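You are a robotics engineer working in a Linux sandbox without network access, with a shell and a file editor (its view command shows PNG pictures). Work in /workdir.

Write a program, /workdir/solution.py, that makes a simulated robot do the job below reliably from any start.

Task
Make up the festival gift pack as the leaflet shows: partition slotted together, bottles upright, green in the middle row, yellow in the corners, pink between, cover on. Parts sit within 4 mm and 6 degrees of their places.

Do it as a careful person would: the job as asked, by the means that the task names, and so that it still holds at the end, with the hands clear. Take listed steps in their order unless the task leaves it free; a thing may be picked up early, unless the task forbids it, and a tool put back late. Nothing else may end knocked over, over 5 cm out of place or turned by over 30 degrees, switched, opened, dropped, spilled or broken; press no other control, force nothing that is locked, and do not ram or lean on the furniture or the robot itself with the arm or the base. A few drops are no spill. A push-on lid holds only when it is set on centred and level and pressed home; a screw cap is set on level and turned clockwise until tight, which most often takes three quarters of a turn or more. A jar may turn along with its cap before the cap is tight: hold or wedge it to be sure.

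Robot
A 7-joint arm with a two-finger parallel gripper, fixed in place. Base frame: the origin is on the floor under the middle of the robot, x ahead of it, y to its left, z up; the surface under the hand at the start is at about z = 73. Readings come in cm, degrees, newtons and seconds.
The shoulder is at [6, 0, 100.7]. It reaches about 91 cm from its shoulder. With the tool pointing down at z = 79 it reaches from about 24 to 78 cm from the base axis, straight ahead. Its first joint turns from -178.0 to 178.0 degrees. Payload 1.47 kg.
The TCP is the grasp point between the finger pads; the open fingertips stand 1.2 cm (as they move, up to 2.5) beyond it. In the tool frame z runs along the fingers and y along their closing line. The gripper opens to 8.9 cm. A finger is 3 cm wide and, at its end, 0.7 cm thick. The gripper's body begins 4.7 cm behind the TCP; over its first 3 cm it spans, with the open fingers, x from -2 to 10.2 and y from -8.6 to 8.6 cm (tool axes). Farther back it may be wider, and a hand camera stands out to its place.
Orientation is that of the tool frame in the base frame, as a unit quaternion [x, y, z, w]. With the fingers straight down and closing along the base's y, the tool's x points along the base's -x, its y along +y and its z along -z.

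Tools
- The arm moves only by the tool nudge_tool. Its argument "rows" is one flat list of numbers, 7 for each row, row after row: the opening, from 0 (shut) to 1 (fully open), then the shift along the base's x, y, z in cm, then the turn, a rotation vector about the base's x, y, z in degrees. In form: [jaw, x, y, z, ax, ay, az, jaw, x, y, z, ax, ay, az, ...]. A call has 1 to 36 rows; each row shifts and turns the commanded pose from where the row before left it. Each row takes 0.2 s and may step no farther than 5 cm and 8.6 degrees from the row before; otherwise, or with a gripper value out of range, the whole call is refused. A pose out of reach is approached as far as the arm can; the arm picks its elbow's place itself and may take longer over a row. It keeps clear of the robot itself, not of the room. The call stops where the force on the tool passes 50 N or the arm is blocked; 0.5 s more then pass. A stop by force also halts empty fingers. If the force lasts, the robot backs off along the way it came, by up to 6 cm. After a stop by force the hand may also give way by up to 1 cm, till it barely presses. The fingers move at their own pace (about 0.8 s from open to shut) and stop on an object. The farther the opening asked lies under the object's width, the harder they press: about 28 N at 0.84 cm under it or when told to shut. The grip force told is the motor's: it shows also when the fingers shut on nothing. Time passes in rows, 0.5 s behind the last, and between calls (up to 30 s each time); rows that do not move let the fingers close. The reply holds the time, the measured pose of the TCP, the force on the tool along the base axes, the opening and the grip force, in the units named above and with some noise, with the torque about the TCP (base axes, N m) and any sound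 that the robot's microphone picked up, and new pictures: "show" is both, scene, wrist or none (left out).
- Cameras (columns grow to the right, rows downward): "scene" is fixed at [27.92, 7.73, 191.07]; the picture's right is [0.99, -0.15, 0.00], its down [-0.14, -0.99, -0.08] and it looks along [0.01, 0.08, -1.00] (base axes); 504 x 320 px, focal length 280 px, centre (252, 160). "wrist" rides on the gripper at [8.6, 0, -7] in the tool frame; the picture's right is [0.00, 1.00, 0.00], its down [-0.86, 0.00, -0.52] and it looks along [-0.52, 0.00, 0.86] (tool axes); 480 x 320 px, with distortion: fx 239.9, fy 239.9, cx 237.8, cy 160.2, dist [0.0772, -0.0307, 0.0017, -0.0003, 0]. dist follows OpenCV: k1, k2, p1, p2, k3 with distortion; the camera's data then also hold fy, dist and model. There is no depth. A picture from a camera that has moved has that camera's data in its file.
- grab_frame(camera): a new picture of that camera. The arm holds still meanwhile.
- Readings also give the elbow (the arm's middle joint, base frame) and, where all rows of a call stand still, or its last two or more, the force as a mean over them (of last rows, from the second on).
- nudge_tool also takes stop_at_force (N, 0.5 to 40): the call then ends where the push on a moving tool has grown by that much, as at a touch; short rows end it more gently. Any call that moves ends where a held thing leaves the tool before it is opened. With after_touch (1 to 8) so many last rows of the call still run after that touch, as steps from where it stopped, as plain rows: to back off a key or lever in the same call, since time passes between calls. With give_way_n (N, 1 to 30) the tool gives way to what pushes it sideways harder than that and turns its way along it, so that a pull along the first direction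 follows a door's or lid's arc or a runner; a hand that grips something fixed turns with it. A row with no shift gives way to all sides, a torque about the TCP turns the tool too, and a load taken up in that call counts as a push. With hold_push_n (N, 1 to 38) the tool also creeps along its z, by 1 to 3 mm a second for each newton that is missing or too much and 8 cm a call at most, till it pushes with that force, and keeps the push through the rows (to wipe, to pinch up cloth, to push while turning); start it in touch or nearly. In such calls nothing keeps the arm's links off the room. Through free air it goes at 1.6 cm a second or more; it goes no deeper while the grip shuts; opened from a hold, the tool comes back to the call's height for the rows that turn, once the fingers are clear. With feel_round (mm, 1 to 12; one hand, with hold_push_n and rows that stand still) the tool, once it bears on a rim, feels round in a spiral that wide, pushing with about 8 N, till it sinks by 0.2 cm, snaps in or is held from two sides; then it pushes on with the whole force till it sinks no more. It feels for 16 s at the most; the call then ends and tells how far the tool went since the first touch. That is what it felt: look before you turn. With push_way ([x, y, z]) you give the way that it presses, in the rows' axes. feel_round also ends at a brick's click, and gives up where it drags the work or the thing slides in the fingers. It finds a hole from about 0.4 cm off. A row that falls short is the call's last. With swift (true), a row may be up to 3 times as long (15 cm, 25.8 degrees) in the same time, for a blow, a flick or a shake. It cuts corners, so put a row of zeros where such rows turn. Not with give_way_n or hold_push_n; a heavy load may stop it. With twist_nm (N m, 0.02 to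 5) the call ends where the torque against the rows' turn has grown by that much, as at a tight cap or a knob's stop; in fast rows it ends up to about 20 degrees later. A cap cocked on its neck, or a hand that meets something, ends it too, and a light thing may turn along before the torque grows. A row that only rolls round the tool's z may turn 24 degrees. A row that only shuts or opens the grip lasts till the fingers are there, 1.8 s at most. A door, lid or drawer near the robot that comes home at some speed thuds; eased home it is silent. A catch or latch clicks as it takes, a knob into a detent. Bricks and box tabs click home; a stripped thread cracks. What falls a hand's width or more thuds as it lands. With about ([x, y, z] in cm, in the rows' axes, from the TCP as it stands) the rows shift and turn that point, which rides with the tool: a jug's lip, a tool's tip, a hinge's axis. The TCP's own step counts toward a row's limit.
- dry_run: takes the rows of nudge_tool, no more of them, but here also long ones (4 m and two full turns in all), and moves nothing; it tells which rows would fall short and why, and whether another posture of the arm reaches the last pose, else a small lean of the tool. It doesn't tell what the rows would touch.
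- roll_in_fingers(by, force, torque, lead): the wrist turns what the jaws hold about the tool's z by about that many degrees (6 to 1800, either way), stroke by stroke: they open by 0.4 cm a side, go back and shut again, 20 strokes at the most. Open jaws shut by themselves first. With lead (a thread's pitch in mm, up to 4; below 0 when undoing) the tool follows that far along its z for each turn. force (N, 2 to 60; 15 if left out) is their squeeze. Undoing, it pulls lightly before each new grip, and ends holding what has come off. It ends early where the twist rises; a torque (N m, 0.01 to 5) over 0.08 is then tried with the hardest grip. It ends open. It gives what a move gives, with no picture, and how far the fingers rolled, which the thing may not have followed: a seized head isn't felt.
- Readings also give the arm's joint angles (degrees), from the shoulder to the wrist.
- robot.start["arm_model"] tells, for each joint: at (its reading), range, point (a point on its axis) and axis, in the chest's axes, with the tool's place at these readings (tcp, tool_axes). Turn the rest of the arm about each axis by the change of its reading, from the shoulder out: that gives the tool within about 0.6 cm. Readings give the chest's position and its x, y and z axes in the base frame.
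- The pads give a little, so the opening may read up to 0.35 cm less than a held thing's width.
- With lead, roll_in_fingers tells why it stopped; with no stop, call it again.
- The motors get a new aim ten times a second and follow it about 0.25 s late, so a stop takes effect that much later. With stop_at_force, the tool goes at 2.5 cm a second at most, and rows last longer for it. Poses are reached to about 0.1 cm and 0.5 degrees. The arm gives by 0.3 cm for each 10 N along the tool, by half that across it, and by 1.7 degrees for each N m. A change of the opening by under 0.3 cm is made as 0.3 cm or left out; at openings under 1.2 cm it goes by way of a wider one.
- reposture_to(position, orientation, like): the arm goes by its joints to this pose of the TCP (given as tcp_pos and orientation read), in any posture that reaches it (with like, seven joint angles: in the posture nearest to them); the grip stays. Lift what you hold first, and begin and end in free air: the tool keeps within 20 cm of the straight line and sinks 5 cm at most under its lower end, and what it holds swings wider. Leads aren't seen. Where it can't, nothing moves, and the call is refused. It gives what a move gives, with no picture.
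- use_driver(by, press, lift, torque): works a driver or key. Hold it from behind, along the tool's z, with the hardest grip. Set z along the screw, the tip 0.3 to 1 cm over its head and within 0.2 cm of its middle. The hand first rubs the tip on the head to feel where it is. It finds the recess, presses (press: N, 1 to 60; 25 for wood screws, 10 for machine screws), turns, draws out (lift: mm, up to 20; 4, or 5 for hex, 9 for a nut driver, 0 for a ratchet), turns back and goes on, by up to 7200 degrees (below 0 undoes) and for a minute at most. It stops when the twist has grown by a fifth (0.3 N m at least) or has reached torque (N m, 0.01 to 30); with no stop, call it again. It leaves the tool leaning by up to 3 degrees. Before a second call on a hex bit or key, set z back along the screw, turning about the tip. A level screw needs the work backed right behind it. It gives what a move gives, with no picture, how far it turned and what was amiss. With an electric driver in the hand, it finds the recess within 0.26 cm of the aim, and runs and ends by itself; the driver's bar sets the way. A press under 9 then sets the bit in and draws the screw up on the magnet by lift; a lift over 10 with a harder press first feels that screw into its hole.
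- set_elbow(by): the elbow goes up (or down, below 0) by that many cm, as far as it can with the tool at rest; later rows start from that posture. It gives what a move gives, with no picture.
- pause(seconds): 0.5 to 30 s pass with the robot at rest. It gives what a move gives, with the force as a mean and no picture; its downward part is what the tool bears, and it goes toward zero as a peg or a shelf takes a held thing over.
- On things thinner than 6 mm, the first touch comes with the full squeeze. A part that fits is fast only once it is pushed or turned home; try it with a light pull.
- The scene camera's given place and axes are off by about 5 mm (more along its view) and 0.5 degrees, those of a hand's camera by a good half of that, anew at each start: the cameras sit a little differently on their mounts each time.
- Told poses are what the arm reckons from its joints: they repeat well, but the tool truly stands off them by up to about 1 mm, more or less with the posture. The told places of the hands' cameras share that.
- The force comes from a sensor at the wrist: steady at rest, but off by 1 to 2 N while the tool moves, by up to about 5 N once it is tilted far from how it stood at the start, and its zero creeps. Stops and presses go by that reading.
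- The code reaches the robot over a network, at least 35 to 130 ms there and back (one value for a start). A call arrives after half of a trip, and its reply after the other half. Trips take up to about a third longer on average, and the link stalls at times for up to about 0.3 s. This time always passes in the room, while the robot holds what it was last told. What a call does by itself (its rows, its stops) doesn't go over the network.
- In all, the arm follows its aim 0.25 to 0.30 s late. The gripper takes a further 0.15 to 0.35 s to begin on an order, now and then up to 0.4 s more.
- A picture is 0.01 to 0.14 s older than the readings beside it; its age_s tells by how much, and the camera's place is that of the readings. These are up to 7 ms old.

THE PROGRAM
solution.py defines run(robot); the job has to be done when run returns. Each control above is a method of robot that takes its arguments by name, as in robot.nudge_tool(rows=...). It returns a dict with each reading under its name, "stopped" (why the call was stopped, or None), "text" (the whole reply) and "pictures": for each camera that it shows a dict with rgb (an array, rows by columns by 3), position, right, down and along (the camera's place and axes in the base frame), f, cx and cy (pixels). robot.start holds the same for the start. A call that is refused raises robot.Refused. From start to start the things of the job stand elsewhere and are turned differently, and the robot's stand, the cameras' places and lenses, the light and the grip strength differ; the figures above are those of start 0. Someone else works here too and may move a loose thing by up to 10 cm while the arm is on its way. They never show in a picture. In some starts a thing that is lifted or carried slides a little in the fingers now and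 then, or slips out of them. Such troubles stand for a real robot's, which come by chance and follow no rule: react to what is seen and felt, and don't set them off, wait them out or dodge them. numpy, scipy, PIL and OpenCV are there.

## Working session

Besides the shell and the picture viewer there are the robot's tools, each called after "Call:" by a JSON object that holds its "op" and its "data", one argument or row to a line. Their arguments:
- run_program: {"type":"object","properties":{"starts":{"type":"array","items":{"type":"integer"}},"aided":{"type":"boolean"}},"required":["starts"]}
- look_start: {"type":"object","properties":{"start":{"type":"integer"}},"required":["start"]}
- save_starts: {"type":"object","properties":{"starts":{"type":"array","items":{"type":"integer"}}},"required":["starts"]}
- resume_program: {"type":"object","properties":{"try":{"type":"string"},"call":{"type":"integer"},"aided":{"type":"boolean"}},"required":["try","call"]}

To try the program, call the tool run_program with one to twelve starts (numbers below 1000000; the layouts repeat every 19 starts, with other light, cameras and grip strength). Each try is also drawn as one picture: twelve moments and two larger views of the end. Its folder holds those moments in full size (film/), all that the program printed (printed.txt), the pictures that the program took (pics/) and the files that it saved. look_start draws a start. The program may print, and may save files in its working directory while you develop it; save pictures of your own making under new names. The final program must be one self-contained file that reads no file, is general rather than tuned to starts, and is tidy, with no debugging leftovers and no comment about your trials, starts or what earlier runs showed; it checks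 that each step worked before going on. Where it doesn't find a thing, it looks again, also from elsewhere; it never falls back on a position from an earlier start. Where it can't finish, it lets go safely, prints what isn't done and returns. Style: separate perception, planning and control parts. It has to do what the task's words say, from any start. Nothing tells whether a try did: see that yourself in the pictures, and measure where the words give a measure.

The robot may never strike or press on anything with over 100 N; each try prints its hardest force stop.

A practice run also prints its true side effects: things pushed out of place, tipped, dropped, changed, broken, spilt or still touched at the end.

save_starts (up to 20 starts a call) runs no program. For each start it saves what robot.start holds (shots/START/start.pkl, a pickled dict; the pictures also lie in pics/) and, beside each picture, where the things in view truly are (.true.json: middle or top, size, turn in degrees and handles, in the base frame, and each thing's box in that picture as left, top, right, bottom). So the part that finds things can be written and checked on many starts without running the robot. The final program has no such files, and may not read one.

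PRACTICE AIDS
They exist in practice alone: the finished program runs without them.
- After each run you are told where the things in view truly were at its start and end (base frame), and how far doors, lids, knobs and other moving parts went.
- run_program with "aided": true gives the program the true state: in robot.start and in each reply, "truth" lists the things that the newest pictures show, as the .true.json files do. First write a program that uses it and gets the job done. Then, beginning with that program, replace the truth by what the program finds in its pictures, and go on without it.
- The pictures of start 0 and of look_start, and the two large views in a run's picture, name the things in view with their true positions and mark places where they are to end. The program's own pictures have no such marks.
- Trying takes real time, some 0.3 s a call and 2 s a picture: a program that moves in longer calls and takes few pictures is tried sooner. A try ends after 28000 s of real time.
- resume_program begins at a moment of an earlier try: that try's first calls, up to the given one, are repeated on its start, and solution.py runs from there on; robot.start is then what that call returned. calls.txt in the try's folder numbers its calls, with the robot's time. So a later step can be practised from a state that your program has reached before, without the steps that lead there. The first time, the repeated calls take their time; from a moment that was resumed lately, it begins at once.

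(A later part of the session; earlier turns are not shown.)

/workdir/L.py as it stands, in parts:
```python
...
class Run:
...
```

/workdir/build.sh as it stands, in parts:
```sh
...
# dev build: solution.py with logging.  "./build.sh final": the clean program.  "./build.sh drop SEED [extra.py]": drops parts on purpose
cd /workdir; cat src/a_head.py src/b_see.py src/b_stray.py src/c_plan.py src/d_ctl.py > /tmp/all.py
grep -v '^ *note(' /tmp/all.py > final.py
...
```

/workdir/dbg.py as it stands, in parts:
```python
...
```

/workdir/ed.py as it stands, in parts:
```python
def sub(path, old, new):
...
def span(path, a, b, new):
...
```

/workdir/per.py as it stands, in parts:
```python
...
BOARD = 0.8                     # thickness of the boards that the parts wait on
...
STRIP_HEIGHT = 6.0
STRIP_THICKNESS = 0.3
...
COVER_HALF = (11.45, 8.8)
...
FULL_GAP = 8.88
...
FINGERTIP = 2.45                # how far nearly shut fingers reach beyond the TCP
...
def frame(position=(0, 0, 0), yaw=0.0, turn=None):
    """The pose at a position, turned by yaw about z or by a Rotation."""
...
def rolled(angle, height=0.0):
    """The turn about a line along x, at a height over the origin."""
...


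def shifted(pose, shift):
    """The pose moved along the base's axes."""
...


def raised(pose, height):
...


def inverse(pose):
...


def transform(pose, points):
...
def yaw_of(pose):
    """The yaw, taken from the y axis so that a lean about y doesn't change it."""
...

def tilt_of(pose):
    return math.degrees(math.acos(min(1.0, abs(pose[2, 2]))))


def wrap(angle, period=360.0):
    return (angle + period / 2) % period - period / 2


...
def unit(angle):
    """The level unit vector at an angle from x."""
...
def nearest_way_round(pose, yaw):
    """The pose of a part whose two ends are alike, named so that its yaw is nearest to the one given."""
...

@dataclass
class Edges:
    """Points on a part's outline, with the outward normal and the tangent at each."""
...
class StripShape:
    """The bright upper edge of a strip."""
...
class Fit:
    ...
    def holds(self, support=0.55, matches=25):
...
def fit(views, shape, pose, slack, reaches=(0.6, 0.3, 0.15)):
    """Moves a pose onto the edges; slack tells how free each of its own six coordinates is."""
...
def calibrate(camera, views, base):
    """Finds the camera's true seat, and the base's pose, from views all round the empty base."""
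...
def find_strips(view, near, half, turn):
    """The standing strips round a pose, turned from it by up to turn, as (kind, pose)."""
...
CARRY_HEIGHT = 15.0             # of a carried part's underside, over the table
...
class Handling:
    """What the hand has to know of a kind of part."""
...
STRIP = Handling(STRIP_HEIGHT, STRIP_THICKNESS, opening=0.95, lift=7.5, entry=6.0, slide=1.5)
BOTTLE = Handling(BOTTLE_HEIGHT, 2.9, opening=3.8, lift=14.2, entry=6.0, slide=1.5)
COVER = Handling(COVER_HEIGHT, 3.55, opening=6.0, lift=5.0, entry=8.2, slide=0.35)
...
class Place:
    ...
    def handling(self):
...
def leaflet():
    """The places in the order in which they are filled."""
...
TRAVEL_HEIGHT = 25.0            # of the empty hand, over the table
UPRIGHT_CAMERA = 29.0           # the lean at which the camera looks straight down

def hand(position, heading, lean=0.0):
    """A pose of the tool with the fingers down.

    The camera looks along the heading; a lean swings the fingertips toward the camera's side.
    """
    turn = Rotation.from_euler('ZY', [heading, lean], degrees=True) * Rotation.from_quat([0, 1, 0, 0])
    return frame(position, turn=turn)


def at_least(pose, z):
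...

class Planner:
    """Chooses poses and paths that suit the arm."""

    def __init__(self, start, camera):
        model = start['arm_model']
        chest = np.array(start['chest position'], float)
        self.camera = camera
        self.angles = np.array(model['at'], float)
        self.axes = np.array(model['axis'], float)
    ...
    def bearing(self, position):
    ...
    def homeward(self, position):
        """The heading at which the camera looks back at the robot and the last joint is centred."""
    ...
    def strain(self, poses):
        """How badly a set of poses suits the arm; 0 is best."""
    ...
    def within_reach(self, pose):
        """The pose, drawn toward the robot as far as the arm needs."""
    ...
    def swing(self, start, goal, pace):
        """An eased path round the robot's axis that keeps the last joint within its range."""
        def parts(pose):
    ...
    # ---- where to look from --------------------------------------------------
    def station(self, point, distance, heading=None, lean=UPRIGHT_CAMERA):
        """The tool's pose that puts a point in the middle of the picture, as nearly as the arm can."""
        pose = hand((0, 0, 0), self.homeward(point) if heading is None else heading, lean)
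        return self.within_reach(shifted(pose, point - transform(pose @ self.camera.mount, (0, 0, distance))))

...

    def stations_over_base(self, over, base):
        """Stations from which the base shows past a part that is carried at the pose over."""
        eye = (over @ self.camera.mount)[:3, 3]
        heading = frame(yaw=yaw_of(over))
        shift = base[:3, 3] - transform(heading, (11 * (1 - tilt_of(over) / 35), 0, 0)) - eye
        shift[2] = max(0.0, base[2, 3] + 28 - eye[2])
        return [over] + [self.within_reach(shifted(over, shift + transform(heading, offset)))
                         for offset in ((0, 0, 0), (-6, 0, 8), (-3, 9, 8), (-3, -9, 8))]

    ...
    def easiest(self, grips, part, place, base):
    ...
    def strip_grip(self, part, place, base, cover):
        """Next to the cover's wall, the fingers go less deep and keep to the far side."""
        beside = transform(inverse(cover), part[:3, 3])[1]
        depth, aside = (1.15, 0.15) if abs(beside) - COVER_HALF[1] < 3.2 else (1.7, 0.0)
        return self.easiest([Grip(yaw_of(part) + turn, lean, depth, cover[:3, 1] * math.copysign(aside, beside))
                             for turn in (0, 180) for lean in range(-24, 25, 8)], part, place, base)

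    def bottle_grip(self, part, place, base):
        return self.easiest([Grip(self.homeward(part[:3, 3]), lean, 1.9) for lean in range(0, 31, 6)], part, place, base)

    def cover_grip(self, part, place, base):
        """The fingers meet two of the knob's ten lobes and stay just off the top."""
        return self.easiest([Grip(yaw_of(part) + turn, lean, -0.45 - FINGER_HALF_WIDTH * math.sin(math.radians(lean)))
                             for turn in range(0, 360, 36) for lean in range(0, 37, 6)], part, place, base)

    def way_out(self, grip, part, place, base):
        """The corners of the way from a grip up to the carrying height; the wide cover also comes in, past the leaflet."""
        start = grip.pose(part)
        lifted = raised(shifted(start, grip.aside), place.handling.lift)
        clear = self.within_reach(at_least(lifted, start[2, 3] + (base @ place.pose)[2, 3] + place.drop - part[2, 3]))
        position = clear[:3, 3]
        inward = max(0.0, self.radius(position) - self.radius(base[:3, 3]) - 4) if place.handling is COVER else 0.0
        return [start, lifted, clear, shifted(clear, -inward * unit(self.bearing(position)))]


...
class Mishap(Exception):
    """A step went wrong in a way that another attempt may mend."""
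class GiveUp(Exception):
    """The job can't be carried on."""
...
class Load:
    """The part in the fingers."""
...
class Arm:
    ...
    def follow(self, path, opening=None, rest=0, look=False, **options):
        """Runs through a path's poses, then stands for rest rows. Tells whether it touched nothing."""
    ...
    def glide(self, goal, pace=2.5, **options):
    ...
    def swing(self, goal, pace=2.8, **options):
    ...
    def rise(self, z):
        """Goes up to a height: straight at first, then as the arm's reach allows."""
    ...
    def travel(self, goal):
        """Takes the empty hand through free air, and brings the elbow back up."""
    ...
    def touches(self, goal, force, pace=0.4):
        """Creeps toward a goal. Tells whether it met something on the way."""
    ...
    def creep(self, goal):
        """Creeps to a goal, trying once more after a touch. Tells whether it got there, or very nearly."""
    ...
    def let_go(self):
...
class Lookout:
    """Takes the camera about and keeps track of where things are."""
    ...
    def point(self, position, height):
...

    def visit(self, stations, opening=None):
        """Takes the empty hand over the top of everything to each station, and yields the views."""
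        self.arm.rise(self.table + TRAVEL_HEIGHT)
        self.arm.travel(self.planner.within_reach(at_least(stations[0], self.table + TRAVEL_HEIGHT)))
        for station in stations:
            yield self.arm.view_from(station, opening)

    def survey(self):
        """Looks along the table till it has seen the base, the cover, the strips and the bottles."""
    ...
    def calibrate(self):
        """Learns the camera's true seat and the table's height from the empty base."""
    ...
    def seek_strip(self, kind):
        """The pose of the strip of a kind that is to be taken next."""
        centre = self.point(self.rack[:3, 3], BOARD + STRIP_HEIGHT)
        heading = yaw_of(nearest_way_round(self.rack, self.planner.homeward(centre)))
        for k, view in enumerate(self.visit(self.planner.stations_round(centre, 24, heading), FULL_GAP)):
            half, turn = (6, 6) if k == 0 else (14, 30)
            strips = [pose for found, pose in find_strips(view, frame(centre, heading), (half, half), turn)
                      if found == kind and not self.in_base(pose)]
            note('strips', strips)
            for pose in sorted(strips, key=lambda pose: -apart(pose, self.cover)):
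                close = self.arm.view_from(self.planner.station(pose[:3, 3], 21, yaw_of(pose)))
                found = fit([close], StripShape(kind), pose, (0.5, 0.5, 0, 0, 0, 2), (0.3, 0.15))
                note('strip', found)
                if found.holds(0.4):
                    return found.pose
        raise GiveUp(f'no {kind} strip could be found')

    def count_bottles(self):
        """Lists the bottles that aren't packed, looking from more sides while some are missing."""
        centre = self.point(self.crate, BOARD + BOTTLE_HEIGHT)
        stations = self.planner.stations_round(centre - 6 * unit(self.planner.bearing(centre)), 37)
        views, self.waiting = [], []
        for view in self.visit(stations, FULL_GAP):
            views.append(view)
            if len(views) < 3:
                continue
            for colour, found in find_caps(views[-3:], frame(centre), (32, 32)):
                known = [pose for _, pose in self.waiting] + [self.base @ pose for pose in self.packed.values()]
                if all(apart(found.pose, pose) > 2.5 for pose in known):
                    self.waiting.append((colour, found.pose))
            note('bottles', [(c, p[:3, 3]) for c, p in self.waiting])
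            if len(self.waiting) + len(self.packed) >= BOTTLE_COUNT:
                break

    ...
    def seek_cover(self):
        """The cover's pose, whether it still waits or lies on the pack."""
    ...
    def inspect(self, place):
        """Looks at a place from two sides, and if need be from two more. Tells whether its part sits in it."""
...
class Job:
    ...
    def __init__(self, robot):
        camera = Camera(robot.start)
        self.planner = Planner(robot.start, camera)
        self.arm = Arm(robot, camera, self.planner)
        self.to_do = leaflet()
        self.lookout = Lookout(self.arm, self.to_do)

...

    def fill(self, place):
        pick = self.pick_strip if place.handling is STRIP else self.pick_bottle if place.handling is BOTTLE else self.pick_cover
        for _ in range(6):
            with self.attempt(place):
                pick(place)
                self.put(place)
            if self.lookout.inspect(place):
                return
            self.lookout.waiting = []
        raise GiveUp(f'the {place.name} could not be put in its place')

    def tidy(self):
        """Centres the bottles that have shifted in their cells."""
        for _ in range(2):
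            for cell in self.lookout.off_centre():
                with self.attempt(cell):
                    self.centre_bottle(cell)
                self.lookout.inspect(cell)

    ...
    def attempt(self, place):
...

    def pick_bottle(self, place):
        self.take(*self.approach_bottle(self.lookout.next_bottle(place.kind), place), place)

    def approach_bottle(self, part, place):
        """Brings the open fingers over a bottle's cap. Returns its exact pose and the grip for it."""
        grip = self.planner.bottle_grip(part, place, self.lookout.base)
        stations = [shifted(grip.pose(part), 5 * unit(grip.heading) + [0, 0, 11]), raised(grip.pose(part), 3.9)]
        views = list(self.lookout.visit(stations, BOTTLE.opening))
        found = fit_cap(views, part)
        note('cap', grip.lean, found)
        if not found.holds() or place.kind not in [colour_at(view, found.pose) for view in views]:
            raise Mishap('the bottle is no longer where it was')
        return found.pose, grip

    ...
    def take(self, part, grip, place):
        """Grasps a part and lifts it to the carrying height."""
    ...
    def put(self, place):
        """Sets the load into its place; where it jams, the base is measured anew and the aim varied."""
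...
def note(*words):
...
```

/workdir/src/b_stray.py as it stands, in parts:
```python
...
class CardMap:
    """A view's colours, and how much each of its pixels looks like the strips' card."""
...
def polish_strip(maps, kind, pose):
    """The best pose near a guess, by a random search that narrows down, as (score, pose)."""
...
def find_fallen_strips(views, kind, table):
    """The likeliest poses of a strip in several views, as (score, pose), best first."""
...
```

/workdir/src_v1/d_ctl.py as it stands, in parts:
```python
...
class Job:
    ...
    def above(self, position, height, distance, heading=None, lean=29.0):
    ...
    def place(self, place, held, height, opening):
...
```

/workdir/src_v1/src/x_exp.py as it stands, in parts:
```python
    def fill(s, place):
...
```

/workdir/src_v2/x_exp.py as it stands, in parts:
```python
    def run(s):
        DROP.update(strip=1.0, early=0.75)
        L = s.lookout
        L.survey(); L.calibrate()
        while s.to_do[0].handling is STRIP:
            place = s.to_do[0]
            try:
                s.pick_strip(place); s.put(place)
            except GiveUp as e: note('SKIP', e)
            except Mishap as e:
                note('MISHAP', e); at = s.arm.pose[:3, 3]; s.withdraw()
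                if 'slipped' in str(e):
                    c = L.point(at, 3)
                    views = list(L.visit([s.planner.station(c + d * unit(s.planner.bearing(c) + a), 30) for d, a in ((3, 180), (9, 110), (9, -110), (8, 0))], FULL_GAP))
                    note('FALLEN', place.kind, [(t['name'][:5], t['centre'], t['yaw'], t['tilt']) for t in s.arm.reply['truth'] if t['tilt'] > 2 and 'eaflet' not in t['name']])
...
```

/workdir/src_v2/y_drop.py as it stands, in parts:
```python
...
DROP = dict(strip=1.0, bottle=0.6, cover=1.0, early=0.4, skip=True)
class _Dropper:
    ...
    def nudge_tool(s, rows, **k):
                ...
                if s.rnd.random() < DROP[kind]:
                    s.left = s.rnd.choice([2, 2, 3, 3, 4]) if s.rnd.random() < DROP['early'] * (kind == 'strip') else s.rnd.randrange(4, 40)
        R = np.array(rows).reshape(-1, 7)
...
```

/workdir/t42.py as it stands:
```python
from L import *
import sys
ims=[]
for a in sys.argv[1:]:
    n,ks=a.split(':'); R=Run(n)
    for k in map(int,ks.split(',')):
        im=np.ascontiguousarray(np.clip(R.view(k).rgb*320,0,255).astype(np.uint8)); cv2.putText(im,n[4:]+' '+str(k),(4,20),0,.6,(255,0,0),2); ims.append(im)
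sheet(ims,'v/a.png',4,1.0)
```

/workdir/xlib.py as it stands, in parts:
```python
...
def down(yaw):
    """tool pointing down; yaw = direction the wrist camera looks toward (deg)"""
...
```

```bash
cd /workdir && python - <<'EOF'
from ed import *
sub(C,'''def hand(position, heading, lean=0.0):
    """A pose of the tool with the fingers down.

    The camera looks along the heading; a lean swings the fingertips toward the camera's side.
    """
    turn = Rotation.from_euler('ZY', [heading, lean], degrees=True) * Rotation.from_quat([0, 1, 0, 0])
''','''def hand(position, heading, lean=0.0, roll=0.0):
    """A pose of the tool with the fingers down.

    The camera looks along the heading; a lean swings the fingertips toward the camera's side, a roll sideways.
    """
    turn = Rotation.from_euler('ZXY', [heading, roll, lean], degrees=True) * Rotation.from_quat([0, 1, 0, 0])
''')
span(C,"@dataclass\nclass Grip:","class Planner:",'''def drawn_back(pose, distance):
    """The tool's pose, moved back along the fingers."""
    return pose @ frame((0, 0, -distance))


@dataclass
class Grip:
    """How the hand takes a part from above."""
    turn: float                 # the hand's heading in the part's frame
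    lean: float
    depth: float                # of the middle of the fingertips, under the part's top
    aside: tuple = (0, 0, 0)    # how far off their last place the open fingers come in

    def pose(self, part):
        return drawn_back(part @ hand((0, 0, -self.depth), self.turn, self.lean), FINGERTIP)


''')
sub(C,'''    def station(self, point, distance, heading=None, lean=UPRIGHT_CAMERA):''','''    def station(self, point, distance, heading=None, lean=UPRIGHT_CAMERA, roll=0.0):''')
sub(C,'''if heading is None else heading, lean)''','''if heading is None else heading, lean, roll)''')
sub(C,'''    def stations_over_base(''','''    def stations_aslant(self, point, heading=None):
        """Stations that show a point from above and aslant from four sides."""
        return [self.station(point, 30, heading, lean, roll)
                for lean, roll in ((UPRIGHT_CAMERA, 0), (22, 27), (0, 0), (22, -27), (52, 0))]

    def stations_over_base(''')
sub(C,"Grip(yaw_of(part) + turn, lean, depth, cover","Grip(turn, lean, depth, cover")
sub(C,"Grip(self.homeward(part[:3, 3]), lean, 1.9) for lean in range(0, 31, 6)], part, place, base)","Grip(turn, lean, 1.9) for lean in range(0, 31, 6)], part, place, base)")
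sub(C,"    def bottle_grip(self, part, place, base):\n","    def bottle_grip(self, part, place, base):\n        turn = self.homeward(part[:3, 3]) - yaw_of(part)\n")
sub(C,"Grip(yaw_of(part) + turn, lean, -0.45","Grip(turn, lean, -0.45")
sub(C,'''    def bottle_grip(''','''    def raising_grip(self, part, depth, place, base):
        """How to tip a leaning strip up about its lower edge: its pose after that, the grip and the opening."""
        tip = -np.clip(roll_of(part), -40, 40)
        raised_part = part @ rolled(tip, -STRIP_HEIGHT)
        slant = depth * math.tan(math.radians(tip))
        aside = part[:3, 3] - transform(raised_part, (0, slant / 2, 0))
        grips = [Grip(turn, lean, depth, aside) for turn in (0, 180) for lean in range(-24, 25, 8)]
        return raised_part, self.easiest(grips, raised_part, place, base), abs(slant) + 1.2

    def edge_grip(self, face, rest):
        """Across a lying strip's width, so that it can also be laid down at the pose rest."""
        return min((Grip(turn, lean, 0.0) for turn in (0, 180) for lean in range(-16, 17, 8)),
                   key=lambda grip: 0.5 * abs(grip.lean) + self.strain([grip.pose(face), raised(grip.pose(rest), 8)]))

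    def rest_on_cover(self, cover):
        """Where a strip can lie on the cover, with its upper edge jutting out toward the robot."""
        facing = nearest_way_round(cover, self.bearing(cover[:3, 3]) + 90)
        return facing @ frame((0, COVER_HALF[1] + 2.2, STRIP_THICKNESS / 2)) @ rolled(-90)

    def bottle_grip(''')
sub(C,"lifted = raised(shifted(start, grip.aside), place.handling.lift)","lifted = raised(shifted(start, grip.away), place.handling.lift)")
sub(C,"    aside: tuple = (0, 0, 0)    # how far off their last place the open fingers come in\n","    aside: tuple = (0, 0, 0)    # how far off their last place the open fingers come in\n    away: tuple = (0, 0, 0)     # how far off it they rise\n")
sub(C,'''        return self.easiest([Grip(turn, lean, depth, cover[:3, 1] * math.copysign(aside, beside))
''','''        aside = cover[:3, 1] * math.copysign(aside, beside)
        return self.easiest([Grip(turn, lean, depth, aside, aside)
''')
sub(C,"BOTTLE = Handling(","FLAT_STRIP = Handling(STRIP_THICKNESS, STRIP_HEIGHT, opening=6.9, lift=8.0, entry=1.5, slide=1.5)\nBOTTLE = Handling(")
sub(A,'''def wrap(angle''','''def roll_of(pose):
    """How far a pose is turned about its own x axis."""
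    return math.degrees(math.atan2(pose[2, 1], pose[2, 2]))


def wrap(angle''')
sub(D,"5 * unit(grip.heading) +","5 * unit(yaw_of(grip.pose(part))) +")
sub(D,"raise GiveUp(f'no {kind} strip could be found')","raise Mishap(f'no {kind} strip stands in the rack')")
sub(D,'''    def count_bottles(self):''','''    def seek_fallen_strip(self, kind, count, placed):
        """The pose of a strip that has fallen; None if count of its kind stand in the rack, or if none is found."""
        rack, base = self.rack[:3, 3], self.base[:3, 3]
        known = None
        for spot in (rack, (rack + base) / 2, base):
            views = list(self.visit(self.planner.stations_aslant(self.point(spot, 4)), FULL_GAP))
            if known is None:
                standing = find_standing_strips(views, frame(self.point(rack, BOARD + STRIP_HEIGHT), yaw_of(self.rack)))
                note('standing', count, standing)
                if sum(other == kind for other, _ in standing) >= count:
                    return None
                known = [pose for _, pose in standing] + [self.base @ place.pose for place in placed]
            found = [(score, pose) for score, pose in find_fallen_strips(views, kind, self.table)
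                     if score > 0.3 and not any(shares_edge(pose, other) for other in known)]
            note('fallen', found)
            for _, pose in found[:2]:
                middle = transform(pose, (0, 0, -STRIP_HEIGHT / 2))
                heading = self.planner.homeward(middle) + wrap(yaw_along(pose) - self.planner.homeward(middle), 180)
                score, pose = measure_strip(list(self.visit(self.planner.stations_aslant(middle, heading))), kind, pose)
                note('measured', score, pose, roll_of(pose), transform(pose, (0, 0, -3)))
                if score > 0.35:
                    return pose
        return None

    def count_bottles(self):''')
open('src/b_stray.py','a').write('''def measure_strip(views, kind, guess):
    """The exact pose of a fallen strip, as (score, pose). One that stands shows its upper edge best."""
    score, pose = polish_strip([CardMap(view) for view in views], kind, guess)
    if abs(roll_of(pose)) < 45:
        found = fit(views, StripShape(kind), pose, (0.1, 0.2, 0.3, 0, 1, 1), (0.3, 0.15))
        note('top edge', pose, found)
        pose = found.pose if found.holds() else pose
    return score, pose


def find_standing_strips(views, rack):
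    """The strips that stand properly in the rack, as (kind, pose); the first view is from above."""
    fits = [(kind, fit(views, StripShape(kind), pose, (0.3, 0.3, 0.5, 0, 2, 2), (0.3, 0.15)))
            for kind, pose in find_strips(views[0], rack, (6, 6), 6)]
    note('rack', fits)
    return [(kind, found.pose) for kind, found in fits
            if found.holds(0.4) and abs(found.pose[2, 3] - rack[2, 3]) < 0.35 and tilt_of(found.pose) < 2.0]


def shares_edge(pose, other):
    """Whether either long edge of a strip lies on the upper edge of another."""
    ends = transform(inverse(other) @ pose, [[(x, 0, z) for x in (-6, 6)] for z in (0, -STRIP_HEIGHT)])
    return bool((np.linalg.norm(ends[..., 1:], axis=2) < 0.5).all(1).any())


''')
sub(A,'''def tilt_of(pose):''','''def yaw_along(pose):
    """The yaw, taken from the x axis so that a roll about x doesn't change it."""
    return math.degrees(math.atan2(pose[1, 0], pose[0, 0]))


def tilt_of(pose):''')
span(D,"    def fill(self, place):","    def tidy(self):",'''    def fill(self, place):
        pick = self.pick_strip if place.handling is STRIP else self.pick_bottle if place.handling is BOTTLE else self.pick_cover
        for failures in range(6):
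            with self.attempt(place):
                if not (failures and place.handling is STRIP and self.pick_fallen_strip(place)):
                    pick(place)
                self.put(place)
            if self.lookout.inspect(place):
                return
            self.lookout.waiting = []
        raise GiveUp(f'the {place.name} could not be put in its place')

''')
sub(D,'''    def pick_bottle(self, place):''','''    def pick_fallen_strip(self, place):
        """Takes up a strip of the place's kind that has fallen. Tells whether there was one."""
        arm, lookout = self.arm, self.lookout
        placed = [other for other in self.places if other not in self.to_do]
        part = lookout.seek_fallen_strip(place.kind, sum(other.kind == place.kind for other in self.to_do), placed)
        if part is None:
            return False
        if abs(roll_of(part)) > 130:
            raise GiveUp('a strip has fallen upside down')
        depth = 0.85
        if abs(roll_of(part)) > 60:
            part, depth = self.lay_on_cover(part), 1.4
        part, grip, opening = self.planner.raising_grip(part, depth, place, lookout.base)
        start = shifted(grip.pose(part), grip.aside)
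        note('raising', part, grip.turn, grip.lean, opening)
        lookout.go_to(drawn_back(start, 4.0), opening)
        if not arm.creep(start) or any(arm.touches(grip.pose(part), 6.0, 0.3) for _ in range(1)):
            raise Mishap('the fingers could not get round the fallen strip')
        grip.aside = grip.away
        self.take(part, grip, place)
        return True

    def lay_on_cover(self, part):
        """Takes a lying strip by its edges and lays it where the fingers can get round it. Returns its new pose."""
        arm, lookout = self.arm, self.lookout
        to_face = frame((0, 0, -STRIP_HEIGHT / 2)) @ rolled(-math.copysign(90, roll_of(part)))
        rest = self.planner.rest_on_cover(lookout.seek_cover())
        rest = rest if roll_of(rest) * roll_of(part) > 0 else rest @ frame(yaw=180)
        grip = self.planner.edge_grip(part @ to_face, rest @ to_face)
        start = grip.pose(part @ to_face)
        lookout.go_to(drawn_back(start, 2.0), FLAT_STRIP.opening)
        touched = arm.touches(drawn_back(start, -1.4), 3.0, 0.15)
        note('edge touch', touched, (inverse(start) @ arm.pose)[:3, 3], arm.reply['torque'], arm.force)
        start = arm.aim
        arm.follow([start], 0.0, rest=4)
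        note('edges', arm.gap, arm.force)
        if abs(arm.gap - STRIP_HEIGHT) > 0.5:
            arm.follow([start], FLAT_STRIP.opening, rest=3)
            raise Mishap('the fingers did not get hold of the fallen strip')
        held = inverse(arm.pose) @ part
        held[1, 3] -= transform(held, (0, 0, -STRIP_HEIGHT / 2))[1]
        clear = at_least(start, lookout.table + CARRY_HEIGHT + 4)
        arm.load = Load(FLAT_STRIP, held, [start, clear, clear, clear])
        arm.glide(clear, 1.2)
        seat = rest @ inverse(held)
        arm.swing(at_least(seat, clear[2, 3]), 2.0, rest=2)
        if not arm.touches(raised(seat, -0.6), 3.0, 0.25):
            raise Mishap('the cover is no longer where it was')
        note('laid', (arm.pose - seat)[:3, 3])
        arm.let_go()
        return rest

    def pick_bottle(self, place):''')
sub(D,'''        self.to_do = leaflet()
        self.lookout = Lookout(self.arm, self.to_do)''','''        self.places = leaflet()
        self.to_do = list(self.places)
        self.lookout = Lookout(self.arm, self.places)''')
sub(D,'''    def visit(self, stations, opening=None):
        """Takes the empty hand over the top of everything to each station, and yields the views."""
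        self.arm.rise(self.table + TRAVEL_HEIGHT)
        self.arm.travel(self.planner.within_reach(at_least(stations[0], self.table + TRAVEL_HEIGHT)))
''','''    def fly_over(self, pose):
        """Takes the empty hand over the top of everything till it is above a pose."""
        self.arm.rise(self.table + TRAVEL_HEIGHT)
        self.arm.travel(self.planner.within_reach(at_least(pose, self.table + TRAVEL_HEIGHT)))

    def go_to(self, pose, opening):
        """Brings the empty hand down to a pose among the parts."""
        self.fly_over(pose)
        self.arm.swing(raised(pose, 8), opening=opening, rest=2)
        if not self.arm.creep(pose):
            raise Mishap('something is in the way of the hand')

    def visit(self, stations, opening=None):
        """Takes the empty hand to each station, and yields the views."""
        self.fly_over(stations[0])
''')
open('src/x_exp.py','w').write('''    def run(s):
        DROP.update(strip=1.0, early=0.6)
        L = s.lookout
        L.survey(); L.calibrate()
        while s.to_do[0].handling is STRIP:
            s.fill(s.to_do[0]); s.to_do.pop(0)
    def pick_fallen_strip(s, place):
        note('TRUTH', [(t['name'][:5], t['centre'], t['yaw'], t['tilt']) for t in s.arm.reply['truth'] if t['tilt'] > 4.5 and 'eaflet' not in t['name']])
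        return super().pick_fallen_strip(place)
''')
EOF
./build.sh drop 1 src/x_exp.py; cat rep.py | head -40
```

```text
"""dev: short report of a batch"""
from L import load
import sys,glob,os,re,pickle,numpy as np
for d in sorted(glob.glob(f'/workdir/runs/{sys.argv[1]}_*')):
    if not os.path.exists(d+'/log.txt'): continue
    L=open(d+'/log.txt').read().split('\n'); s,c=load(d)
    ins=[l for l in L if ' inspect ' in l]
    sup=[float(l.split()[3]) for l in ins]
    print('==',os.path.basename(d),len(c),'calls',c[-1][2]['time_s'],'s; inspects',len(ins),'minsup',min(sup or [0]),'presses',sum('press' in l for l in L),'resync',sum('resync' in l for l in L))
    early=[(l.split()[0],re.search(r'\[(.*?)\]',l).group(1).split()[2]) for l in L if ' home ' in l]
    print('   early',[e for e in early if abs(float(e[1]))>.3])
    for l in L:
        if 'MISHAP' in l or 'CENTRE' in l or 'AGAIN' in l or l.startswith('   ') and 'press' not in l or 'Error' in l: print('  ',l[:190])
```

```bash
cd /workdir && sed -i 's/s.rnd.choice(\[2, 2, 3, 3, 4\])/s.rnd.choice([3, 4, 4, 5, 6])/; s/s.rnd.randrange(4, 40)/s.rnd.randrange(7, 30)/' src/y_drop.py && ./build.sh drop 1 src/x_exp.py
```

```text
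(no output)
```

Call:
{"op": "run_program", "data": {
  "starts": [0,2,5,8],
  "aided": true
}}

```text
start 0: the program ran to its end; ended at 449 s after 167 calls; force stops 0; side effects: none; picture: runs/021_start0/film.png
truly, at the start (base frame, cm): gift pack base middle [31.3, 34.1, 76.0], turned 71.0 degrees; gift pack cover middle [16.3, 65.4, 79.5], turned -38.0 degrees; long partition strip middle [8.3, 55.0, 76.8], turned -38.0 degrees; long partition strip middle [9.7, 56.8, 76.8], turned -38.0 degrees; short partition strip middle [4.1, 49.6, 76.8], turned -38.0 degrees; short partition strip middle [5.5, 51.4, 76.8], turned -38.0 degrees; short partition strip middle [6.9, 53.2, 76.8], turned -38.0 degrees; mango sherbet bottle middle [49.2, 1.7, 80.0], turned 72.0 degrees; rose sherbet bottle middle [54.8, -4.0, 80.0], turned 63.0 degrees; rose sherbet bottle middle [60.3, 1.3, 80.0], turned 45.0 degrees; mango sherbet bottle middle [54.6, 7.0, 80.0], turned 54.0 degrees; khus sherbet bottle middle [41.6, 7.7, 80.0], turned -62.0 degrees; khus sherbet bottle middle [48.9, 14.6, 80.0], turned 51.0 degrees; khus sherbet bottle middle [54.5, 18.0, 80.0], turned 45.0 degrees; khus sherbet bottle middle [59.9, 23.4, 80.0], turned 27.0 degrees; mango sherbet bottle middle [60.1, 12.3, 80.0], turned 36.0 degrees
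truly, at the end (base frame, cm): gift pack base middle [31.3, 34.1, 76.0], turned 71.0 degrees; gift pack cover middle [16.3, 65.5, 79.5], turned -38.0 degrees; long partition strip middle [15.8, 49.3, 77.2], turned -39.0 degrees; long partition strip middle [9.8, 57.0, 76.8], turned -38.0 degrees; short partition strip middle [4.1, 49.6, 76.8], turned -38.0 degrees; short partition strip middle [5.5, 51.4, 76.8], turned -38.0 degrees; short partition strip middle [6.8, 53.1, 76.8], turned -38.0 degrees; mango sherbet bottle middle [49.2, 1.7, 80.0], turned 72.0 degrees; rose sherbet bottle middle [54.8, -4.0, 80.0], turned 63.0 degrees; rose sherbet bottle middle [60.3, 1.3, 80.0], turned 45.0 degrees; mango sherbet bottle middle [54.6, 7.0, 80.0], turned 54.0 degrees; khus sherbet bottle middle [41.6, 7.7, 80.0], turned -62.0 degrees; khus sherbet bottle middle [48.9, 14.6, 80.0], turned 51.0 degrees; khus sherbet bottle middle [54.5, 18.0, 80.0], turned 45.0 degrees; khus sherbet bottle middle [59.9, 23.4, 80.0], turned 27.0 degrees; mango sherbet bottle middle [60.1, 12.3, 80.0], turned 36.0 degrees
long strip: the part slipped out of the fingers
long strip: the fingers could not get round the fallen strip
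long strip: the fingers could not get round the fallen strip
long strip: the fingers could not get round the fallen strip
long strip: the fingers could not get round the fallen strip
long strip: the fingers could not get round the fallen strip
Stopped: the long strip could not be put in its place.
Not put in place: long strip, long strip, short strip, short strip, short strip, green bottle, green bottle, green bottle, green bottle, pink bottle, pink bottle, pink bottle, pink bottle, yellow bottle, yellow bottle, yellow bottle, yellow bottle, cover

start 2: the program ran to its end; ended at 478 s after 193 calls; force stops 0; side effects: none; picture: runs/021_start2/film.png
truly, at the start (base frame, cm): gift pack base middle [45.7, -1.2, 76.0], turned -86.0 degrees; gift pack cover middle [53.4, 32.1, 79.5], turned -89.0 degrees; long partition strip middle [40.3, 32.0, 76.8], turned -89.0 degrees; long partition strip middle [42.6, 32.0, 76.8], turned -89.0 degrees; short partition strip middle [33.4, 31.9, 76.8], turned -89.0 degrees; short partition strip middle [35.7, 31.9, 76.8], turned -89.0 degrees; short partition strip middle [38.0, 31.9, 76.8], turned -89.0 degrees; mango sherbet bottle middle [33.8, -33.6, 80.0], turned 39.0 degrees; rose sherbet bottle middle [33.9, -43.0, 80.0], turned -175.0 degrees; rose sherbet bottle middle [42.9, -39.9, 80.0], turned 12.0 degrees; mango sherbet bottle middle [41.3, -32.1, 80.0], turned 21.0 degrees; khus sherbet bottle middle [32.2, -25.8, 80.0], turned -15.0 degrees; khus sherbet bottle middle [39.6, -24.2, 80.0], turned 30.0 degrees; khus sherbet bottle middle [47.1, -22.7, 80.0], turned 12.0 degrees; khus sherbet bottle middle [54.5, -21.1, 80.0], turned -6.0 degrees; mango sherbet bottle middle [48.7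, -30.5, 80.0], turned 3.0 degrees
truly, at the end (base frame, cm): gift pack base middle [45.7, -1.2, 76.0], turned -86.0 degrees; gift pack cover middle [53.4, 32.1, 79.5], turned -89.0 degrees; long partition strip middle [40.2, 32.2, 77.9], turned -91.0 degrees; long partition strip middle [42.6, 32.0, 76.8], turned -89.0 degrees; short partition strip middle [33.4, 31.9, 76.8], turned -89.0 degrees; short partition strip middle [35.7, 31.9, 76.8], turned -89.0 degrees; short partition strip middle [38.0, 31.9, 76.8], turned -89.0 degrees; mango sherbet bottle middle [33.8, -33.6, 80.0], turned 39.0 degrees; rose sherbet bottle middle [33.9, -43.0, 80.0], turned -175.0 degrees; rose sherbet bottle middle [42.9, -39.9, 80.0], turned 12.0 degrees; mango sherbet bottle middle [41.3, -32.1, 80.0], turned 21.0 degrees; khus sherbet bottle middle [32.2, -25.8, 80.0], turned -15.0 degrees; khus sherbet bottle middle [39.6, -24.2, 80.0], turned 30.0 degrees; khus sherbet bottle middle [47.1, -22.7, 80.0], turned 12.0 degrees; khus sherbet bottle middle [54.5, -21.1, 80.0], turned -6.0 degrees; mango sherbet bottle middle [48.7, -30.5, 80.0], turned 3.0 degrees
long strip: the part slipped out of the fingers
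long strip: the arm fell short of its aim
long strip: the arm fell short of its aim
long strip: the arm fell short of its aim
long strip: the arm fell short of its aim
long strip: the arm fell short of its aim
Stopped: the long strip could not be put in its place.
Not put in place: long strip, long strip, short strip, short strip, short strip, green bottle, green bottle, green bottle, green bottle, pink bottle, pink bottle, pink bottle, pink bottle, yellow bottle, yellow bottle, yellow bottle, yellow bottle, cover

start 5: the program ran to its end; ended at 564 s after 229 calls; force stops 0; side effects: none; picture: runs/021_start5/film.png
truly, at the start (base frame, cm): gift pack base middle [43.1, 45.7, 76.0], turned -143.0 degrees; gift pack cover middle [23.2, 69.7, 79.5], turned -44.0 degrees; long partition strip middle [14.1, 60.4, 76.8], turned -44.0 degrees; long partition strip middle [15.7, 62.0, 76.8], turned -44.0 degrees; short partition strip middle [9.2, 55.5, 76.8], turned -44.0 degrees; short partition strip middle [10.9, 57.1, 76.8], turned -44.0 degrees; short partition strip middle [12.5, 58.7, 76.8], turned -44.0 degrees; mango sherbet bottle middle [53.0, 16.7, 80.0], turned 76.0 degrees; rose sherbet bottle middle [58.4, 9.9, 80.0], turned 126.0 degrees; rose sherbet bottle middle [64.0, 17.1, 80.0], turned 49.0 degrees; mango sherbet bottle middle [58.0, 22.4, 80.0], turned 58.0 degrees; khus sherbet bottle middle [47.0, 22.0, 80.0], turned 22.0 degrees; khus sherbet bottle middle [52.0, 27.7, 80.0], turned 67.0 degrees; khus sherbet bottle middle [57.0, 33.4, 80.0], turned 49.0 degrees; khus sherbet bottle middle [62.0, 39.1, 80.0], turned 31.0 degrees; mango sherbet bottle middle [63.0, 28.1, 80.0], turned 40.0 degrees
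truly, at the end (base frame, cm): gift pack base middle [43.1, 45.7, 76.0], turned -143.0 degrees; gift pack cover middle [23.3, 69.7, 79.5], turned -44.0 degrees; long partition strip middle [41.5, 47.8, 76.8], turned -143.0 degrees; long partition strip middle [16.3, 62.6, 78.4], turned -44.0 degrees; short partition strip middle [9.2, 55.5, 76.8], turned -44.0 degrees; short partition strip middle [10.9, 57.1, 76.8], turned -44.0 degrees; short partition strip middle [12.5, 58.7, 76.8], turned -44.0 degrees; mango sherbet bottle middle [53.0, 16.7, 80.0], turned 76.0 degrees; rose sherbet bottle middle [58.4, 9.9, 80.0], turned 126.0 degrees; rose sherbet bottle middle [64.0, 17.1, 80.0], turned 49.0 degrees; mango sherbet bottle middle [58.0, 22.4, 80.0], turned 58.0 degrees; khus sherbet bottle middle [47.0, 22.0, 80.0], turned 22.0 degrees; khus sherbet bottle middle [52.0, 27.7, 80.0], turned 67.0 degrees; khus sherbet bottle middle [57.0, 33.4, 80.0], turned 49.0 degrees; khus sherbet bottle middle [62.0, 39.1, 80.0], turned 31.0 degrees; mango sherbet bottle middle [63.0, 28.1, 80.0], turned 40.0 degrees
long strip: the part slipped out of the fingers
long strip: the part slipped out of the fingers
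long strip: the part slipped out of the fingers
long strip: the fingers could not get round the fallen strip
long strip: the fingers could not get round the fallen strip
long strip: the fingers could not get round the fallen strip
long strip: the fingers could not get round the fallen strip
long strip: the fingers could not get round the fallen strip
Stopped: the long strip could not be put in its place.
Not put in place: long strip, short strip, short strip, short strip, green bottle, green bottle, green bottle, green bottle, pink bottle, pink bottle, pink bottle, pink bottle, yellow bottle, yellow bottle, yellow bottle, yellow bottle, cover

start 8: the program ran to its end; ended at 435 s after 166 calls; force stops 0; side effects: none; picture: runs/021_start8/film.png
truly, at the start (base frame, cm): gift pack base middle [56.9, 15.6, 76.0], turned -16.0 degrees; gift pack cover middle [61.3, 47.9, 79.5], turned 79.0 degrees; long partition strip middle [47.6, 46.3, 76.8], turned -102.0 degrees; long partition strip middle [49.9, 45.8, 76.8], turned -102.0 degrees; short partition strip middle [40.9, 47.7, 76.8], turned -102.0 degrees; short partition strip middle [43.1, 47.2, 76.8], turned -102.0 degrees; short partition strip middle [45.4, 46.7, 76.8], turned -102.0 degrees; mango sherbet bottle middle [41.8, -11.6, 80.0], turned 20.0 degrees; rose sherbet bottle middle [40.9, -19.6, 80.0], turned 11.0 degrees; rose sherbet bottle middle [48.5, -20.5, 80.0], turned -7.0 degrees; mango sherbet bottle middle [49.4, -12.5, 80.0], turned 2.0 degrees; khus sherbet bottle middle [42.8, -3.7, 80.0], turned -34.0 degrees; khus sherbet bottle middle [50.3, -4.6, 80.0], turned 11.0 degrees; khus sherbet bottle middle [57.9, -5.4, 80.0], turned -7.0 degrees; khus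 sherbet bottle middle [65.4, -6.3, 80.0], turned -25.0 degrees; mango sherbet bottle middle [56.9, -13.4, 80.0], turned -16.0 degrees
truly, at the end (base frame, cm): gift pack base middle [56.9, 15.6, 76.0], turned -16.0 degrees; gift pack cover middle [61.5, 48.0, 79.5], turned 79.0 degrees; long partition strip middle [49.0, 46.0, 78.0], turned -102.0 degrees; long partition strip middle [50.0, 45.8, 76.8], turned -102.0 degrees; short partition strip middle [40.9, 47.7, 76.8], turned -102.0 degrees; short partition strip middle [43.1, 47.2, 76.8], turned -102.0 degrees; short partition strip middle [45.4, 46.7, 76.8], turned -102.0 degrees; mango sherbet bottle middle [41.8, -11.6, 80.0], turned 20.0 degrees; rose sherbet bottle middle [40.9, -19.6, 80.0], turned 11.0 degrees; rose sherbet bottle middle [48.5, -20.5, 80.0], turned -7.0 degrees; mango sherbet bottle middle [49.4, -12.5, 80.0], turned 2.0 degrees; khus sherbet bottle middle [42.8, -3.7, 80.0], turned -34.0 degrees; khus sherbet bottle middle [50.3, -4.6, 80.0], turned 11.0 degrees; khus sherbet bottle middle [57.9, -5.4, 80.0], turned -7.0 degrees; khus sherbet bottle middle [65.4, -6.3, 80.0], turned -25.0 degrees; mango sherbet bottle middle [56.9, -13.4, 80.0], turned -16.0 degrees
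long strip: the part slipped out of the fingers
long strip: the fingers could not get round the fallen strip
long strip: the fingers could not get round the fallen strip
long strip: the fingers could not get round the fallen strip
long strip: the fingers could not get round the fallen strip
long strip: the fingers could not get round the fallen strip
Stopped: the long strip could not be put in its place.
Not put in place: long strip, long strip, short strip, short strip, short strip, green bottle, green bottle, green bottle, green bottle, pink bottle, pink bottle, pink bottle, pink bottle, yellow bottle, yellow bottle, yellow bottle, yellow bottle, cover
```

```bash
cd /workdir && cat > lg.py <<'EOF'
import sys,re,glob
pat=sys.argv[2] if len(sys.argv)>2 else 'TRUTH|measured|top edge|raising|MISHAP|edge|laid|home|AGAIN|standing|^   #|Error|REFUS'
n=int(sys.argv[3]) if len(sys.argv)>3 else 14
for d in sorted(glob.glob(f'runs/{sys.argv[1]}*')):
    L=[l for l in open(d+'/log.txt').read().split('\n') if re.search(pat,l)]
    print('==',d)
    for l in L[:n]: print(re.sub(r' +',' ',re.sub(r'standing (\d) .*',lambda m:'standing %s: %d long %d short'%(m[1],m[0].count('long'),m[0].count('short')),l))[:230])
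EOF
python lg.py 021 | cut -c1-210; grep -A12 'raising' runs/021_start5/log.txt | sed -n 1,60p | cut -c1-160 | grep -v 'rack\|fallen (\|standing\|base\|top edge' | head -30
```

```text
== runs/021_start0
#24 MISHAP the part slipped out of the fingers
#32 TRUTH ((long (15.80 49.40 77.20) -39.00 51) (long (9.80 57.00 76.80) -38.00 5))
#38 standing 2: 1 long 3 short
#45 measured 0.65 <[17.54 50.88 79.09] yaw 155.6 tilt 50.0> 48.71 [15.78 49.41 77.17]
#45 raising <[15.63 47.8 81.02] yaw 143.2 tilt 15.6> 180 0 1.91
#51 MISHAP the fingers could not get round the fallen strip
#59 TRUTH ((long (15.80 49.40 77.20) -39.00 51) (long (9.80 57.00 76.80) -38.00 5))
#65 standing 2: 1 long 3 short
#72 measured 0.65 <[17.53 50.9 79.14] yaw 155.6 tilt 50.0> 48.74 [15.77 49.42 77.21]
#72 raising <[15.63 47.81 81.06] yaw 143.2 tilt 15.6> 180 0 1.91
#78 MISHAP the fingers could not get round the fallen strip
#86 TRUTH ((long (15.80 49.30 77.20) -39.00 51) (long (9.80 57.00 76.80) -38.00 5))
#92 standing 2: 1 long 2 short
#99 measured 0.65 <[17.51 50.88 79.11] yaw 155.3 tilt 49.8> 48.54 [15.76 49.4 77.17]
== runs/021_start2
#25 MISHAP the part slipped out of the fingers
#33 TRUTH ((long (40.20 32.20 77.90) -91.00 6))
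#40 standing 2: 1 long 3 short
#47 top edge <[40.37 32.58 81.34] yaw 88.9 tilt 6.7> [[40.21 32.49 80.89] yaw 88.8 tilt 7.6 sup 0.60 n 442 sd [0.01 0.01 0.01 0. 0.11 0.04]]
#47 measured 0.19 <[40.21 32.49 80.89] yaw 88.8 tilt 7.6> 4.16 [39.99 32.16 77.92]
#54 top edge <[40.49 32.6 81.22] yaw -91.5 tilt 9.3> [[40.21 32.5 80.89] yaw -91.6 tilt 9.4 sup 0.64 n 448 sd [0.01 0.01 0.01 0. 0.11 0.04]]
#54 measured 0.26 <[40.21 32.5 80.89] yaw -91.6 tilt 9.4> -6.87 [39.84 32.17 77.93]
 #61 t=155.3 [36.79, 10.25, 94.23] gap 8.88 stop= ["out of reach, approached as far as the arm can: row 6 (row 6: the arm would meet the robot's body; short by 1.3 cm and 4.0 degrees)"]
#61 MISHAP the arm fell short of its aim
#69 TRUTH ((long (40.20 32.20 77.90) -91.00 6))
#76 standing 2: 1 long 3 short
#83 top edge <[40.49 32.59 81.24] yaw -91.5 tilt 9.1> [[40.2 32.5 80.91] yaw -91.5 tilt 9.4 sup 0.62 n 448 sd [0.01 0.01 0.01 0. 0.11 0.04]]
#83 measured 0.27 <[40.2 32.5 80.91] yaw -91.5 tilt 9.4> -6.84 [39.84 32.17 77.95]
 #90 t=231.1 [36.78, 10.21, 94.3] gap 8.88 stop= ["out of reach, approached as far as the arm can: row 6 (row 6: the arm would meet the robot's body; short by 1.3 cm and 4.0 degrees)"]
== runs/021_start5
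#23 MISHAP the part slipped out of the fingers
#31 TRUTH ()
#37 standing 2: 2 long 3 short
 #45 t=107.5 [14.19, 60.34, 86.96] gap 0.0 stop=stopped in row 6: the held thing left the tool; the commande []
#45 MISHAP the part slipped out of the fingers
#53 TRUTH ()
#59 standing 2: 2 long 3 short
#72 home True [ 0.02 -0.01 -0.02]
#86 MISHAP the part slipped out of the fingers
#94 TRUTH ((long (16.30 62.60 78.40) -44.00 20))
#100 standing 1: 0 long 3 short
#107 top edge <[16.98 63.42 81.33] yaw -44.4 tilt 19.7> [[16.99 63.39 81.2 ] yaw -44.4 tilt 19.7 sup 0.60 n 395 sd [0.01 0.01 0.01 0. 0.12 0.06]]
#107 measured 0.56 <[16.99 63.39 81.2 ] yaw -44.4 tilt 19.7> -19.72 [16.28 62.67 78.37]
#107 raising <[15.57 61.95 81.55] yaw -44.4 tilt 0.1> 0 0 1.50
== runs/021_start8
#23 MISHAP the part slipped out of the fingers
#31 TRUTH ((long (48.90 46.00 78.00) -102.00 28))
#37 standing 2: 0 long 3 short
#44 top edge <[50.4 45.87 80.9 ] yaw 77.8 tilt 30.3> [[50.12 45.83 80.62] yaw 78.3 tilt 30.3 sup 0.66 n 448 sd [0.01 0.01 0.01 0. 0.12 0.08]]
#44 measured 0.53 <[50.12 45.83 80.62] yaw 78.3 tilt 30.3> 30.30 [48.64 46.14 78.03]
#44 raising <[47.15 46.45 81.44] yaw 78.2 tilt 0.2> 180 0 1.70
#50 MISHAP the fingers could not get round the fallen strip
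#58 TRUTH ((long (49.00 46.00 78.00) -102.00 29))
#64 standing 2: 0 long 3 short
#71 top edge <[50.45 45.81 80.83] yaw 77.9 tilt 31.2> [[50.16 45.82 80.66] yaw 78.1 tilt 31.2 sup 0.60 n 445 sd [0.01 0.01 0.01 0. 0.12 0.09]]
#71 measured 0.54 <[50.16 45.82 80.66] yaw 78.1 tilt 31.2> 31.20 [48.64 46.13 78.1 ]
#71 raising <[47.12 46.45 81.53] yaw 78.2 tilt 0.1> 180 0 1.71
#77 MISHAP the fingers could not get round the fallen strip
#85 TRUTH ((long (49.00 46.00 78.00) -102.00 29))
#107 raising <[15.57 61.95 81.55] yaw -44.4 tilt 0.1> 0 0 1.50
#113 MISHAP the fingers could not get round the fallen strip
#117 inspect long 0.13 [0.   0.08 0.18] 0.05
#121 inspect long 0.15 [0.   0.04 0.46] 0.14
#121 TRUTH ((long  (16.30 62.60 78.40) -44.00 20))
#134 measured 0.55 <[17.02 63.37 81.22] yaw 135.6 tilt 19.4> 19.38 [16.33 62.66 78.39]
#134 raising <[15.63 61.95 81.56] yaw 135.6 tilt 0.0> 180 0 1.50
#140 MISHAP the fingers could not get round the fallen strip
#144 inspect long 0.10 [0.   0.08 0.15] 0.10
#148 inspect long 0.09 [-0.    0.04  0.45] 0.04
#148 TRUTH ((long  (16.30 62.60 78.40) -44.00 20))
#161 measured 0.57 <[17.01 63.39 81.19] yaw 135.6 tilt 19.4> 19.42 [16.3  62.68 78.36]
#161 raising <[15.61 61.96 81.54] yaw 135.6 tilt 0.1> 180 0 1.50
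#167 MISHAP the fingers could not get round the fallen strip
#171 inspect long 0.10 [0.   0.1  0.18] 0.04
#175 inspect long 0.09 [0.   0.08 0.45] 0.08
#175 TRUTH ((long  (16.30 62.60 78.40) -44.00 20))
#188 measured 0.55 <[17.02 63.38 81.17] yaw 135.6 tilt 19.7> 19.66 [16.31 62.66 78.35]
#188 raising <[15.61 61.94 81.52] yaw 135.6 tilt 0.0> 180 0 1.50
#194 MISHAP the fingers could not get round the fallen strip
#198 inspect long 0.09 [0.   0.1  0.17] 0.12
#202 inspect long 0.12 [ 0.    0.01 -0.23] 0.27
#202 TRUTH ((long  (16.30 62.60 78.40) -44.00 20))
#215 measured 0.55 <[17.01 63.41 81.4 ] yaw -44.2 tilt 19.6> -19.58 [16.29 62.7  78.58]
#215 raising <[15.61 61.97 81.75] yaw -44.4 tilt 0.5> 0 0 1.50
#221 MISHAP the fingers could not get round the fallen strip
#225 inspect long 0.16 [ 0.   -0.    0.18] 0.96
#229 inspect long 0.13 [0.   0.02 0.39] 0.08
```

```bash
cd /workdir && cat > cl.py <<'EOF'
from L import *
import sys
R=Run(sys.argv[1])
for k in range(int(sys.argv[2]),int(sys.argv[3])+1):
    n,a,r=R.calls[k-1]
    print(k,n[:5],len(a.get('rows',[]))//7,a.get('stop_at_force',''),r['time_s'],r['tcp_pos'],'gap',r['finger_gap'],'F',r['wrist_force'],'T',r['torque'],'STOP' if r['stopped'] else '')
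EOF
python cl.py 021_start0 47 52; python cl.py 021_start8 46 51;  python cl.py 021_start5 109 114; python t42.py 021_start0:41,42,43,44 021_start8:40,41,42,43 021_start2:43,44,45,46; ls runs/021_start0/film
```

```text
47 repos 0  132.8 [18.84, 50.55, 98.04] gap 8.88 F [-0.1, -0.5, -0.9] T [0.08, 0.02, -0.02] 
48 nudge 4  134.9 [18.82, 50.5, 92.54] gap 1.88 F [0.0, -0.6, -1.4] T [0.09, 0.06, -0.03] 
49 nudge 20 5.0 139.8 [18.84, 50.54, 84.82] gap 1.88 F [-0.2, -1.2, -0.1] T [0.05, 0.05, -0.01] STOP
50 nudge 11 5.0 140.9 [18.85, 50.56, 84.82] gap 1.88 F [-0.5, -1.4, 0.0] T [0.09, 0.03, -0.02] STOP
51 nudge 11 5.0 142.1 [18.85, 50.54, 84.81] gap 1.88 F [-0.4, -0.6, -0.5] T [0.07, 0.02, -0.01] STOP
52 nudge 7  144.3 [18.83, 50.49, 98.1] gap 1.88 F [0.0, -0.5, -1.2] T [0.08, 0.04, -0.03] 
46 repos 0  126.5 [49.93, 45.9, 98.21] gap 8.9 F [0.0, -0.1, 0.5] T [0.01, -0.01, -0.01] 
47 nudge 4  128.6 [49.87, 45.85, 94.27] gap 1.73 F [0.1, 0.0, 0.4] T [-0.01, 0.01, 0.0] 
48 nudge 20 5.0 133.2 [49.87, 45.86, 86.27] gap 1.73 F [-0.2, -0.1, 0.4] T [0.0, -0.03, 0.0] 
49 nudge 11 5.0 135.3 [49.93, 45.9, 84.5] gap 1.73 F [-0.2, -0.1, 1.2] T [0.0, 0.0, -0.01] STOP
50 nudge 6 5.0 136.5 [49.93, 45.89, 84.5] gap 1.73 F [-0.6, -0.1, 1.3] T [-0.02, -0.03, 0.0] STOP
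51 nudge 8  138.7 [49.86, 45.88, 98.18] gap 1.73 F [-0.1, 0.0, 0.1] T [0.0, -0.03, 0.0] 
109 repos 0  261.7 [16.85, 63.3, 98.09] gap 8.89 F [0.0, 0.3, 0.5] T [-0.05, -0.02, -0.01] 
110 nudge 4  263.1 [16.94, 63.25, 94.79] gap 1.52 F [-0.1, 0.0, 0.6] T [-0.01, -0.03, 0.0] 
111 nudge 20 5.0 267.8 [16.88, 63.29, 86.81] gap 1.52 F [-0.3, 0.4, 0.0] T [-0.06, -0.05, 0.0] 
112 nudge 10 5.0 269.6 [16.86, 63.33, 85.33] gap 1.52 F [0.1, -0.6, 1.5] T [-0.03, 0.0, 0.0] STOP
113 nudge 7 5.0 270.9 [16.87, 63.35, 85.33] gap 1.47 F [-1.1, -0.2, 2.2] T [-0.05, 0.01, -0.01] STOP
114 nudge 7  272.9 [16.86, 63.29, 97.98] gap 1.52 F [0.1, 0.3, -0.2] T [-0.06, 0.0, 0.0] 
00_0s.png
01_18s.png
02_47s.png
03_66s.png
04_85s.png
05_124s.png
06_158s.png
07_203s.png
08_243s.png
09_297s.png
10_376s.png
11_449s.png
```

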